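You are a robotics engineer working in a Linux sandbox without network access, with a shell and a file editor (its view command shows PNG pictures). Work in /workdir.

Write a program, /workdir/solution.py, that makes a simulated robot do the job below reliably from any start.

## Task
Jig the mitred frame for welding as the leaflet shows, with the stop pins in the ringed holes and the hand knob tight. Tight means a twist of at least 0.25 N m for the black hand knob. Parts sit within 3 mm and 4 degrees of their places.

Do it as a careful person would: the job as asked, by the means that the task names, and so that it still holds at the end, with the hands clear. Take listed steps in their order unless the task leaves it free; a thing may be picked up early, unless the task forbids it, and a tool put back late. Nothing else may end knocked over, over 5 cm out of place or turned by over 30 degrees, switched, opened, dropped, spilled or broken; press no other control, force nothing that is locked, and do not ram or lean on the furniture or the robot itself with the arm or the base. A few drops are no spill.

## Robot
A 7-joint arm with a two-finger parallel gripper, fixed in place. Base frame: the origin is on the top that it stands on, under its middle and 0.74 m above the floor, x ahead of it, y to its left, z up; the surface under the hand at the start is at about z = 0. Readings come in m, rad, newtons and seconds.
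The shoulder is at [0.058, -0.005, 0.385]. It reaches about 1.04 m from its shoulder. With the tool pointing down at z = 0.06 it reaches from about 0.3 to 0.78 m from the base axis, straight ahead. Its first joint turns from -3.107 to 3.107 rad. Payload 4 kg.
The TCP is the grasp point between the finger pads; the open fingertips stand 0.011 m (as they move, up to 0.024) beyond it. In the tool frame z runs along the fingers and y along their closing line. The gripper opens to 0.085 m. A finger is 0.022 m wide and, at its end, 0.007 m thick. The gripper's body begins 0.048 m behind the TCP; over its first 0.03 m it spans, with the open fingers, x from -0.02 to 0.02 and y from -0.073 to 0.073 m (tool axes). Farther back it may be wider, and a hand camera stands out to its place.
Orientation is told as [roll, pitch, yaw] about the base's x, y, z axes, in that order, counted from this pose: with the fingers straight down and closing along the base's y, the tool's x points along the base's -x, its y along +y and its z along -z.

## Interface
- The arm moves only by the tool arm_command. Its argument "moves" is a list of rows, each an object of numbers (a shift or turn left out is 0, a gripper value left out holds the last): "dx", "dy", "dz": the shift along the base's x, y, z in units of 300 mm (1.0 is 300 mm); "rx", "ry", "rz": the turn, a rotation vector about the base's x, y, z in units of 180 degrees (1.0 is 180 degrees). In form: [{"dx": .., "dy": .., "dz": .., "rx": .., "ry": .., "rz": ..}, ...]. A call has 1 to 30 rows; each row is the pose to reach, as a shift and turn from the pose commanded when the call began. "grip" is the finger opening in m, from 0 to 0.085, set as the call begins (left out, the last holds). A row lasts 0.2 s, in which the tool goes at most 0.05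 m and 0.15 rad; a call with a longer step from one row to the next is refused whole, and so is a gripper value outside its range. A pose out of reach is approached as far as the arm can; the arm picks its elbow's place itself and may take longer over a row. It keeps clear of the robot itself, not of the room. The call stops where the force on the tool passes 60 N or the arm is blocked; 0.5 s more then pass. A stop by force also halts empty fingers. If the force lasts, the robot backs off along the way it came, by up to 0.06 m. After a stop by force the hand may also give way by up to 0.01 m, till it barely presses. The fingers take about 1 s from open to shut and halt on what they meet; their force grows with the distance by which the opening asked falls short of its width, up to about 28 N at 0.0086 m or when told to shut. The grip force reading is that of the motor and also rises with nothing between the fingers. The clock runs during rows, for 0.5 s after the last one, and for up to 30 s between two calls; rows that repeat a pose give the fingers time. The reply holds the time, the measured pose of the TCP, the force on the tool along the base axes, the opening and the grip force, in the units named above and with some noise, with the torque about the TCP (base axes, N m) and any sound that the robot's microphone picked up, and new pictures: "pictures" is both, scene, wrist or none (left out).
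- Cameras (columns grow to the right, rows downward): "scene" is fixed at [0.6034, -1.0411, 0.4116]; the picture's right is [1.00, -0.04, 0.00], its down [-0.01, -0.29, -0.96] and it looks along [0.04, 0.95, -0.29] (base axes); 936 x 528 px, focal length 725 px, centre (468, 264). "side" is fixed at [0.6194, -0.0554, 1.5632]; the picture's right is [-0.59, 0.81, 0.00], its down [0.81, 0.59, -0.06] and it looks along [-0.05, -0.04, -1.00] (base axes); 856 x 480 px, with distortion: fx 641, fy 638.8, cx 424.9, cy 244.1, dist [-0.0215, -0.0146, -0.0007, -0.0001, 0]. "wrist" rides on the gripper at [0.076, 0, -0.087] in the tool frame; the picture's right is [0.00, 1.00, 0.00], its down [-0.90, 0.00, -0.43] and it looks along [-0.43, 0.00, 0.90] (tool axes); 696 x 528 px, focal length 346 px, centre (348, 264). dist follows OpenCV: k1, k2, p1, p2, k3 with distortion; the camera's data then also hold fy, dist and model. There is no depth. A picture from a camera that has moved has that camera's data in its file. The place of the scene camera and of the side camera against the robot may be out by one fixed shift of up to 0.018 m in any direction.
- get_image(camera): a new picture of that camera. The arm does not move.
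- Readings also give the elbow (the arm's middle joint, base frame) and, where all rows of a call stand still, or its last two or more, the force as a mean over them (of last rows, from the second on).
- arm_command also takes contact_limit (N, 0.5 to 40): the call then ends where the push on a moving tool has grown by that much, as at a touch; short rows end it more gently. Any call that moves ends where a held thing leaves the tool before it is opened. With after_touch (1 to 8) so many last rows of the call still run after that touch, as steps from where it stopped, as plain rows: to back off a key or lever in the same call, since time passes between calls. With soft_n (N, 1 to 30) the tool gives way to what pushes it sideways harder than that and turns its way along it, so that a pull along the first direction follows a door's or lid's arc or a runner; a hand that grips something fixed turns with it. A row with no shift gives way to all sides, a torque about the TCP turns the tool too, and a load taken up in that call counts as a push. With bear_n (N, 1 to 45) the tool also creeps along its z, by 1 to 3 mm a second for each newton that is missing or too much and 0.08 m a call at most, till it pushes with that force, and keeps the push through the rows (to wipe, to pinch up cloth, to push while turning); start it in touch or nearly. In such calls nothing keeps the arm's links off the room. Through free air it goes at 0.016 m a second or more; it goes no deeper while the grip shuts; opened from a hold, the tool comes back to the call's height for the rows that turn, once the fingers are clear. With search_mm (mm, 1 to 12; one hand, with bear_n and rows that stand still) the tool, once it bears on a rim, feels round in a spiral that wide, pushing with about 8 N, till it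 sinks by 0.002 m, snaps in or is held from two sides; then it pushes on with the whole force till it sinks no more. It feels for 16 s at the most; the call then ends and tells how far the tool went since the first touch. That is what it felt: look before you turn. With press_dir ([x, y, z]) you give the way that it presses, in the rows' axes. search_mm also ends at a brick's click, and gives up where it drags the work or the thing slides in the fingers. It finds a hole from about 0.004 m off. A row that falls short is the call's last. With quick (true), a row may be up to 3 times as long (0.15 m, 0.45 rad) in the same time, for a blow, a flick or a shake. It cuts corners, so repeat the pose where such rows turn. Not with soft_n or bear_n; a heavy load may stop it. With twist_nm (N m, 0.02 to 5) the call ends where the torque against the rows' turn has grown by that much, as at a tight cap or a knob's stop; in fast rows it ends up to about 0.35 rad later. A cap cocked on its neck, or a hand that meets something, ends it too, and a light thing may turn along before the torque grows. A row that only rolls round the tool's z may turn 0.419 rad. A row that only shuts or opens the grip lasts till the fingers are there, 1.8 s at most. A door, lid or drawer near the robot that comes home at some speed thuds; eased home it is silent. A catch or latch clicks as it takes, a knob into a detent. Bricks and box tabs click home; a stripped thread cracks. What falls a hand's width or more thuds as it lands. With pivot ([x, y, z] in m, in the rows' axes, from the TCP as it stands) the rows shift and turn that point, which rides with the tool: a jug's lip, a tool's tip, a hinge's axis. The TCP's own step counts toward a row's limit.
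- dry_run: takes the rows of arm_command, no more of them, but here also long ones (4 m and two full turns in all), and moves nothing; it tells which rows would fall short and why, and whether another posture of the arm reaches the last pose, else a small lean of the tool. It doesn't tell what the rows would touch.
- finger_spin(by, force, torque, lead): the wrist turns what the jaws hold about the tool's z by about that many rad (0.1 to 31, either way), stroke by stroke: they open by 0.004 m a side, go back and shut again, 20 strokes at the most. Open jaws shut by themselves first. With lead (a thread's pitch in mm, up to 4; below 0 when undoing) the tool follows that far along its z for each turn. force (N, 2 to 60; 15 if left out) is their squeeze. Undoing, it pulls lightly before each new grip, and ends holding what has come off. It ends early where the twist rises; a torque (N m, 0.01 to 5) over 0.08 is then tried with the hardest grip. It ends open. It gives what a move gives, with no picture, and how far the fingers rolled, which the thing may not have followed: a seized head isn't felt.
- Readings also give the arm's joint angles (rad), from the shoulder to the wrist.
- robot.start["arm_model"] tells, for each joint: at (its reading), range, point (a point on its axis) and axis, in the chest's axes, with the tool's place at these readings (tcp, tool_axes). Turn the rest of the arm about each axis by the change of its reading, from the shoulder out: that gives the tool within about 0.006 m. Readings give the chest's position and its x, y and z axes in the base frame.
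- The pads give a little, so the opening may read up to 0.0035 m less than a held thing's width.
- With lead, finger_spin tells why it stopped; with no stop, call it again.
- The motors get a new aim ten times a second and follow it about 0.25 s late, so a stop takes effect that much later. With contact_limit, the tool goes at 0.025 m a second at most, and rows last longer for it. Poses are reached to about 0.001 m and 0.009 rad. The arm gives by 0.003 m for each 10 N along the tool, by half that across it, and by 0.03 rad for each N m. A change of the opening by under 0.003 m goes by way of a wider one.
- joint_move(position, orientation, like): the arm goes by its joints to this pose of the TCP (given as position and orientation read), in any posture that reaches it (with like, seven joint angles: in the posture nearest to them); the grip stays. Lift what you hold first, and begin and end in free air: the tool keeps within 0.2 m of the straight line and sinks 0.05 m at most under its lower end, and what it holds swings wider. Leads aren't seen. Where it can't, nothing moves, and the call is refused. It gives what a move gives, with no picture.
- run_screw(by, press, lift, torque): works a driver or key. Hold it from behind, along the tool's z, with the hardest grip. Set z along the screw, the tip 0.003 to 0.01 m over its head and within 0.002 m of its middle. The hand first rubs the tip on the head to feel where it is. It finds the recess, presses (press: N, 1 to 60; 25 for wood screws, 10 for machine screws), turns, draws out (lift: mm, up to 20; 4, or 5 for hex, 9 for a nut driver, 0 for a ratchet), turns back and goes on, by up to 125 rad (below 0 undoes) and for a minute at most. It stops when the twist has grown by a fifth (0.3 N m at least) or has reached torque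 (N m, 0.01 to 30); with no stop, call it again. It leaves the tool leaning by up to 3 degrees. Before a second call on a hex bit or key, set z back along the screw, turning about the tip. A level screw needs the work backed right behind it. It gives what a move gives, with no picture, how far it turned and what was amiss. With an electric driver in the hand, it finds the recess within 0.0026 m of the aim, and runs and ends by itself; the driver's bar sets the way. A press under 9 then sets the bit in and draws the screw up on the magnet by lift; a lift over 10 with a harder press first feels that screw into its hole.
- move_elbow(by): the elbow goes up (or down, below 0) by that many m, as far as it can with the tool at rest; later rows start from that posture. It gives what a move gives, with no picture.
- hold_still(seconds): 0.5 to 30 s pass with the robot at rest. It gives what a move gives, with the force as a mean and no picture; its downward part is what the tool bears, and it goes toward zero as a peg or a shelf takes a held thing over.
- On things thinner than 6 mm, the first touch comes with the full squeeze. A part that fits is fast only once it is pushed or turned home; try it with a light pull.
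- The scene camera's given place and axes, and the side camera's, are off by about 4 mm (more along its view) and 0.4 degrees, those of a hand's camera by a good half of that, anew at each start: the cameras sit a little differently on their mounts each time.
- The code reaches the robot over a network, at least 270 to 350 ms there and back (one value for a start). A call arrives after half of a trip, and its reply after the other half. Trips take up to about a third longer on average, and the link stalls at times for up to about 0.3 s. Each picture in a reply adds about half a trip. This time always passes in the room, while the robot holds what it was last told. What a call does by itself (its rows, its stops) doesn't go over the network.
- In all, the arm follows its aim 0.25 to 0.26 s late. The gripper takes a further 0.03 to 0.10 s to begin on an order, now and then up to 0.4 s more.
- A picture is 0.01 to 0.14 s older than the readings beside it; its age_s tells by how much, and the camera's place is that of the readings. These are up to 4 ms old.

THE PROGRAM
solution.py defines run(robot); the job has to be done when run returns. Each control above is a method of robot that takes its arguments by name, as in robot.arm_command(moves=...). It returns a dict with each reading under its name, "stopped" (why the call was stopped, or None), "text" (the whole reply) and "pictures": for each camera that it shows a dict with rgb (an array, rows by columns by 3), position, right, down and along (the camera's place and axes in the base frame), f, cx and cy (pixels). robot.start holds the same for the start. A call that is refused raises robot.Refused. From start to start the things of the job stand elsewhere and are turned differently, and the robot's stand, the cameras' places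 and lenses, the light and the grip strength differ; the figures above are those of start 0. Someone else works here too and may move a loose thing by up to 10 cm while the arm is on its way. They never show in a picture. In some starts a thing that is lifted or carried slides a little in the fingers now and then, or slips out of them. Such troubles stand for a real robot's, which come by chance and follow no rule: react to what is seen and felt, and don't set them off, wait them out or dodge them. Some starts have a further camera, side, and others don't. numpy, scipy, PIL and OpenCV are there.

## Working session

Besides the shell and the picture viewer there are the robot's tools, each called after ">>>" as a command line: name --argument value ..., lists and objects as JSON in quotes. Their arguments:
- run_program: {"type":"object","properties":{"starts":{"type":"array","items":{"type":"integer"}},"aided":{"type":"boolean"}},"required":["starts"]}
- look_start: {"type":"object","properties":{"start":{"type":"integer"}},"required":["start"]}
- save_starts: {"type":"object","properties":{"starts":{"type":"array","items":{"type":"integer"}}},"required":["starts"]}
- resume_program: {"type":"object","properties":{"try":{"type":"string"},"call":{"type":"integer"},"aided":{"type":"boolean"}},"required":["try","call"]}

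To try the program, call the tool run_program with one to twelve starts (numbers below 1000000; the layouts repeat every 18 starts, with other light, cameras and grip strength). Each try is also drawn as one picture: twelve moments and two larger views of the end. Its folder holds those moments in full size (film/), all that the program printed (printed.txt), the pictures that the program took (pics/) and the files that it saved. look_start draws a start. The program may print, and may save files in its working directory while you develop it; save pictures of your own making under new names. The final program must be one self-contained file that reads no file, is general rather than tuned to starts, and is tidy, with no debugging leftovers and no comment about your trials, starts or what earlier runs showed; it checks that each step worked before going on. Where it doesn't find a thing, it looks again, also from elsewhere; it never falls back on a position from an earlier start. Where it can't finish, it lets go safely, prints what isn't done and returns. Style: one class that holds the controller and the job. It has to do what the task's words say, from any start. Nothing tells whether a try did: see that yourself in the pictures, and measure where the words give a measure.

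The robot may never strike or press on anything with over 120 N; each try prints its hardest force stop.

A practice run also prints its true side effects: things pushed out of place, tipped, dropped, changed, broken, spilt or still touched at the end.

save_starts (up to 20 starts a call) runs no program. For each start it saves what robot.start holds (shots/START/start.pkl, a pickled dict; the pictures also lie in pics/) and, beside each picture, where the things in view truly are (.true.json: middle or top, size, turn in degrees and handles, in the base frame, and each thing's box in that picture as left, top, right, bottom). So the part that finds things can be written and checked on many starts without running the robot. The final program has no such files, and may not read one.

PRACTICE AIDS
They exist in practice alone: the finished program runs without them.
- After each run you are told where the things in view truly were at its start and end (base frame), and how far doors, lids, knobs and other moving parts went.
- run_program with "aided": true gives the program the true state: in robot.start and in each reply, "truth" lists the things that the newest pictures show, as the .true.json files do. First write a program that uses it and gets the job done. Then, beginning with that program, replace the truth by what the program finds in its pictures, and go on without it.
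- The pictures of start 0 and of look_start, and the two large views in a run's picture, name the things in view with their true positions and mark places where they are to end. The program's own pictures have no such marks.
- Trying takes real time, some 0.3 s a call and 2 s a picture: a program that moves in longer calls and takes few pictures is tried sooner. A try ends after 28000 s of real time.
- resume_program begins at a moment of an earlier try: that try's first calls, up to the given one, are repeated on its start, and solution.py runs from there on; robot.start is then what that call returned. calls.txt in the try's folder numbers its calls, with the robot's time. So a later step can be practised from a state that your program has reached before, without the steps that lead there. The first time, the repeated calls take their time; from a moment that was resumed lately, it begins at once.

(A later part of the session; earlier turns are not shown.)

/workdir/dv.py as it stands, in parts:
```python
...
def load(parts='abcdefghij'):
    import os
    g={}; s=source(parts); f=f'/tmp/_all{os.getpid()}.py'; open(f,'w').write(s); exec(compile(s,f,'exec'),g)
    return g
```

```bash
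cd /workdir && python3 - <<'E'
import pickle
for d in ('004','005','006','007','008'):
    try: L=pickle.load(open(f'runs/{d}_start1/log.pkl','rb'))
    except Exception as e: print(d,e); continue
    seen=set()
    for n,k,r in L:
        if n in('dry_run','move_elbow','finger_spin') and (n,r.get('stopped')) not in seen:
            seen.add((n,r.get('stopped'))); print(d,n,{a:b for a,b in r.items() if a not in('truth','pictures','text') and not a.startswith(('chest','joint'))})
E
grep -rh "fall short" runs/*/printed.txt | cut -c1-400 | head -5; sed -n 1,60p runs/008_start1/printed.txt | cut -c1-260
```

```text
008 dry_run {'stopped': None, 'would fall short': 'row 1 (row 1: joint 4 at its end (1 is at the shoulder); short by 0.134 m and 0.0 rad; no clear posture reaches the last pose from here; it does with the tool turned by [-0.367, 0.367, 0.0] rad about the base axes)'}
008 finger_spin {'stopped': None, 'time_s': 474.2, 'position': [0.4559, 0.0042, 0.1184], 'orientation': [-0.002, -0.01, -0.707], 'contact_force': [0.5, -0.1, 0.0], 'mean force': [-0.08, -0.03, -0.16], 'ft_torque': [0.01, 0.0, 0.0], 'width': 0.0599, 'finger_force': 0.1, 'elbow': [0.325, 0.1845, 0.6558], 'stops so far': '1, the hardest at 60 N', 'fingers rolled': 16.406, 'strokes': 6}
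008 finger_spin {'stopped': 'the twist at the wrist rose to the torque asked for', 'time_s': 590.9, 'position': [0.4565, 0.0041, 0.115], 'orientation': [0.004, 0.004, 0.764], 'contact_force': [-0.4, -0.1, 0.1], 'mean force': [-0.12, 0.13, 0.0], 'ft_torque': [0.0, -0.01, 0.01], 'width': 0.0597, 'finger_force': 0.1, 'elbow': [0.329, 0.1147, 0.6852], 'stops so far': '1, the hardest at 60 N', 'fingers rolled': 8.849, 'strokes': 5}
{'stopped': None, 'text': 'would fall short: row 1 (row 1: joint 6, 7 at its end (1 is at the shoulder); short by 0.522 m and 0.0 rad; no clear posture reaches the last pose from here)', 'would fall short': 'row 1 (row 1: joint 6, 7 at its end (1 is at the shoulder); short by 0.522 m and 0.0 rad; no clear posture reaches the last pose from here)', 'truth': [{'name': 'stop pin', 'centre': [0.236, 0
{'stopped': None, 'text': 'would fall short: row 1 (row 1: joint 4 at its end (1 is at the shoulder); short by 0.168 m and 0.0 rad; no clear posture reaches the last pose from here; it does with the tool turned by [-0.367, 0.367, 0.0] rad about the base axes)', 'would fall short': 'row 1 (row 1: joint 4 at its end (1 is at the shoulder); short by 0.168 m and 0.0 rad; no clear posture reaches the l
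would fall short: row 1 (row 1: joint 4 at its end (1 is at the shoulder); short by 0.134 m and 0.0 rad; no clear posture reaches the last pose from here; it does with the tool turned by [-0.367, 0.367, 0.0] rad about the base axes)
jm 7.8 (array([0. , 0.1, 0. ]), array([-2.8,  0. , -0.2])) [ 1.12  0.11  0.    2.45 -0.    0.59 -1.91] [1.061, 0.108, -0.063, 2.44, 0.014, 0.595, -1.92] None
would fall short: row 1 (row 1: joint 4 at its end (1 is at the shoulder); short by 0.134 m and 0.0 rad; no clear posture reaches the last pose from here; it does with the tool turned by [-0.367, 0.367, 0.0] rad about the base axes)
SHORT row 2 (row 2: joint 4, 7 at its end (1 is at the shoulder); short by 0.009 m and 0.0 rad)
SHORT row 1 (row 1: joint 4, 7 at its end (1 is at the shoulder); short by 0.021 m and 0.017 rad)
SHORT row 1 (row 1: joint 4, 7 at its end (1 is at the shoulder); short by 0.032 m and 0.017 rad)
SHORT row 1 (row 1: joint 4, 7 at its end (1 is at the shoulder); short by 0.02 m and 0.0 rad)
at 350.0 [0. 0. 0.] [0. 0. 0.] F [-0.3, -0.7, 0.6] T [0.03, 0.01, -0.04] w 0.0457 0.1 {'out of reach, approached as far as the arm can': 'row 1 (row 1: joint 4, 7 at its end (1 is at the shoulder); short by 0.02 m and 0.0 rad)', 'stops so far': '1, the hardest
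shut 351.6 [0.4 0.1 0.3] [-1.4  7.1 -1. ] F [0.1, 0.1, -0.4] T [0.01, 0.01, 0.05] w 0.0 17.8 {'mean force': '[-0.22, -0.02, -0.2]', 'stops so far': '1, the hardest at 60 N'}
lift 353.1 [ 0.7 -0.6 -0.5] [-1.4  7.1  1. ] F [0.4, 0.1, 1.0] T [0.0, 0.0, -0.03] w 0.0 17.9 {'mean force': '[-0.47, 0.18, 0.61]', 'stops so far': '1, the hardest at 60 N'}
lift 355.5 [-1.9  2.1 -3.8] [-1.4  7.1 -1. ] F [-1.0, -0.5, 0.5] T [0.02, -0.02, -0.01] w 0.0 17.9 {'mean force': '[-0.05, -0.31, 0.92]', 'stops so far': '1, the hardest at 60 N'}
([0.155, 0.198, 0.017], -45.0, 0, array([-0.3503, -0.0744, -0.025 ]))
jm 8.5 (array([-0.5, -0.1,  0. ]), array([ 4.2, -1.4, -1.9])) [-0.24  0.52 -0.34  1.98  0.26  0.69  0.52] [-0.241, 0.527, -0.335, 1.969, 0.257, 0.684, 0.532] None
over 370.3 [-0.3 -0.1  0.1] [-1.4  1.4  0.4] F [-0.4, 0.2, 0.1] T [0.01, 0.02, 0.0] w 0.0 18.0 {'mean force': '[-0.05, 0.02, 0.04]', 'stops so far': '1, the hardest at 60 N'}
([0.155, 0.198, 0.017], -45.0, 0, array([-0.3503, -0.0744, -0.025 ]))
touch 371.9 [0. 0. 0.] [0. 0. 0.] F [0.3, -0.2, 1.0] T [0.02, -0.02, 0.0] w 0.0 17.8 {'stops so far': '1, the hardest at 60 N', 'stopped in row 1': "the force on the tool changed by as much as was asked; the commanded pose now lies on the row's line, as far al
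[ 0.0004 -0.0003  0.0259]
end ([0.155, 0.198, 0.017], -45.0, 0, array([-0.3503, -0.0744, -0.025 ]))
jm 2.9 (array([ 0. , -0.6, -0.1]), array([ 0. , -2.8,  1.1])) [-0.41  0.47 -0.    2.11 -0.    0.56  1.2 ] [-0.426, 0.469, -0.01, 2.11, 0.005, 0.56, 1.201] None
at 385.1 [-0.1 -0.1  0.1] [ 0.  -5.7  1.3] F [-0.2, -0.2, 0.1] T [-0.01, -0.01, -0.02] w 0.0596 0.1 {'stops so far': '1, the hardest at 60 N'}
shut 387.0 [-0.6 -0.2  0.6] [-1.4  1.4  1.3] F [-0.2, 0.1, -0.9] T [0.02, -0.01, 0.01] w 0.0403 23.6 {'mean force': '[0.14, 0.2, 0.3]', 'stops so far': '1, the hardest at 60 N'}
lift 389.2 [ 1.4 -0.3 -0.4] [-1.4  1.4  1.3] F [-0.1, 0.1, 0.0] T [0.01, 0.0, -0.02] w 0.0403 23.9 {'mean force': '[-0.09, 0.13, 0.4]', 'stops so far': '1, the hardest at 60 N'}
([0.39, -0.144, 0.163], -51.0, 0, array([ 0.0575, -0.1509,  0.121 ]))
jm 4.7 (array([ 0.2,  0.6, -0.2]), array([-4. ,  3. , -0.4])) [ 0.01  0.53 -0.    1.99  0.    0.63 -0.01] [0.023, 0.527, 0.019, 1.984, -0.012, 0.634, 0.003] None
over 400.1 [ 0.2 -0.  -0.2] [ 3.  -2.  -1.8] F [-0.1, -0.4, 0.3] T [-0.01, 0.0, 0.02] w 0.0403 23.8 {'mean force': '[0.0, 0.07, -0.49]', 'stops so far': '1, the hardest at 60 N'}
([0.455, 0.004, 0.115], -97.0, 1, array([-0.0008, -0.0001,  0.073 ]))
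touch 402.2 [0. 0. 0.] [0. 0. 0.] F [-0.2, -0.5, 0.4] T [-0.08, -0.03, -0.01] w 0.0403 22.9 {'stops so far': '1, the hardest at 60 N', 'stopped in row 1': "the force on the tool changed by as much as was asked; the commanded pose now lies on the row's line, as
[ 0.0006  0.0001 -0.0042]
search 409.2 [0. 0. 0.] [0. 0. 0.] F [-0.1, -0.8, 0.7] T [0.06, 0.0, 0.02] w 0.0403 23.9 {'mean force': '[0.36, -0.99, 5.45]', 'the tool went since the first touch': '[0.0, 0.0, 0.0]', 'stops so far': '1, the hardest at 60 N', 'stopped in row 4': 'it sank and 
[ 0.0007  0.0002 -0.0042] ([0.456, 0.004, 0.1], -97.0, 0, array([-0.0001,  0.0006,  0.058 ]))
spin 474.2 [0. 0. 0.] [0. 0. 0.] F [0.5, -0.1, 0.0] T [0.01, 0.0, 0.0] w 0.0599 0.1 {'mean force': '[-0.08, -0.03, -0.16]', 'stops so far': '1, the hardest at 60 N', 'fingers rolled': '16.406', 'strokes': '6'}
[ 0.0002  0.0007 -0.0066] ['stops so far: 1, the hardest at 60 N', 'fingers rolled: 16.406', 'strokes: 6']
([0.456, 0.004, 0.096], 42.0, 0, array([-0.0001,  0.0006,  0.054 ]))
spin 535.5 [0. 0. 0.] [0. 0. 0.] F [-0.1, 0.3, -0.3] T [0.0, 0.0, 0.02] w 0.0605 0.1 {'mean force': '[-0.03, -0.19, -0.02]', 'stops so far': '1, the hardest at 60 N', 'fingers rolled': '12.566', 'strokes': '5'}
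[ 0.0008  0.0002 -0.0085] ['stops so far: 1, the hardest at 60 N', 'fingers rolled: 12.566', 'strokes: 5']
([0.456, 0.004, 0.093], 42.0, 0, array([-0.0001,  0.0006,  0.051 ]))
spin 590.9 [0. 0. 0.] [0. 0. 0.] F [-0.4, -0.1, 0.1] T [0.0, -0.01, 0.01] w 0.0597 0.1 {'mean force': '[-0.12, 0.13, 0.0]', 'stops so far': '1, the hardest at 60 N', 'fingers rolled': '8.849', 'strokes': '5'}
[ 0.0008  0.0006 -0.01  ] ['fingers rolled: 8.849', 'strokes: 5', 'stopped: the twist at the wrist rose to the torque asked for']
([0.456, 0.004, 0.091], -97.0, 0, array([-0.0001,  0.0006,  0.049 ]))
```

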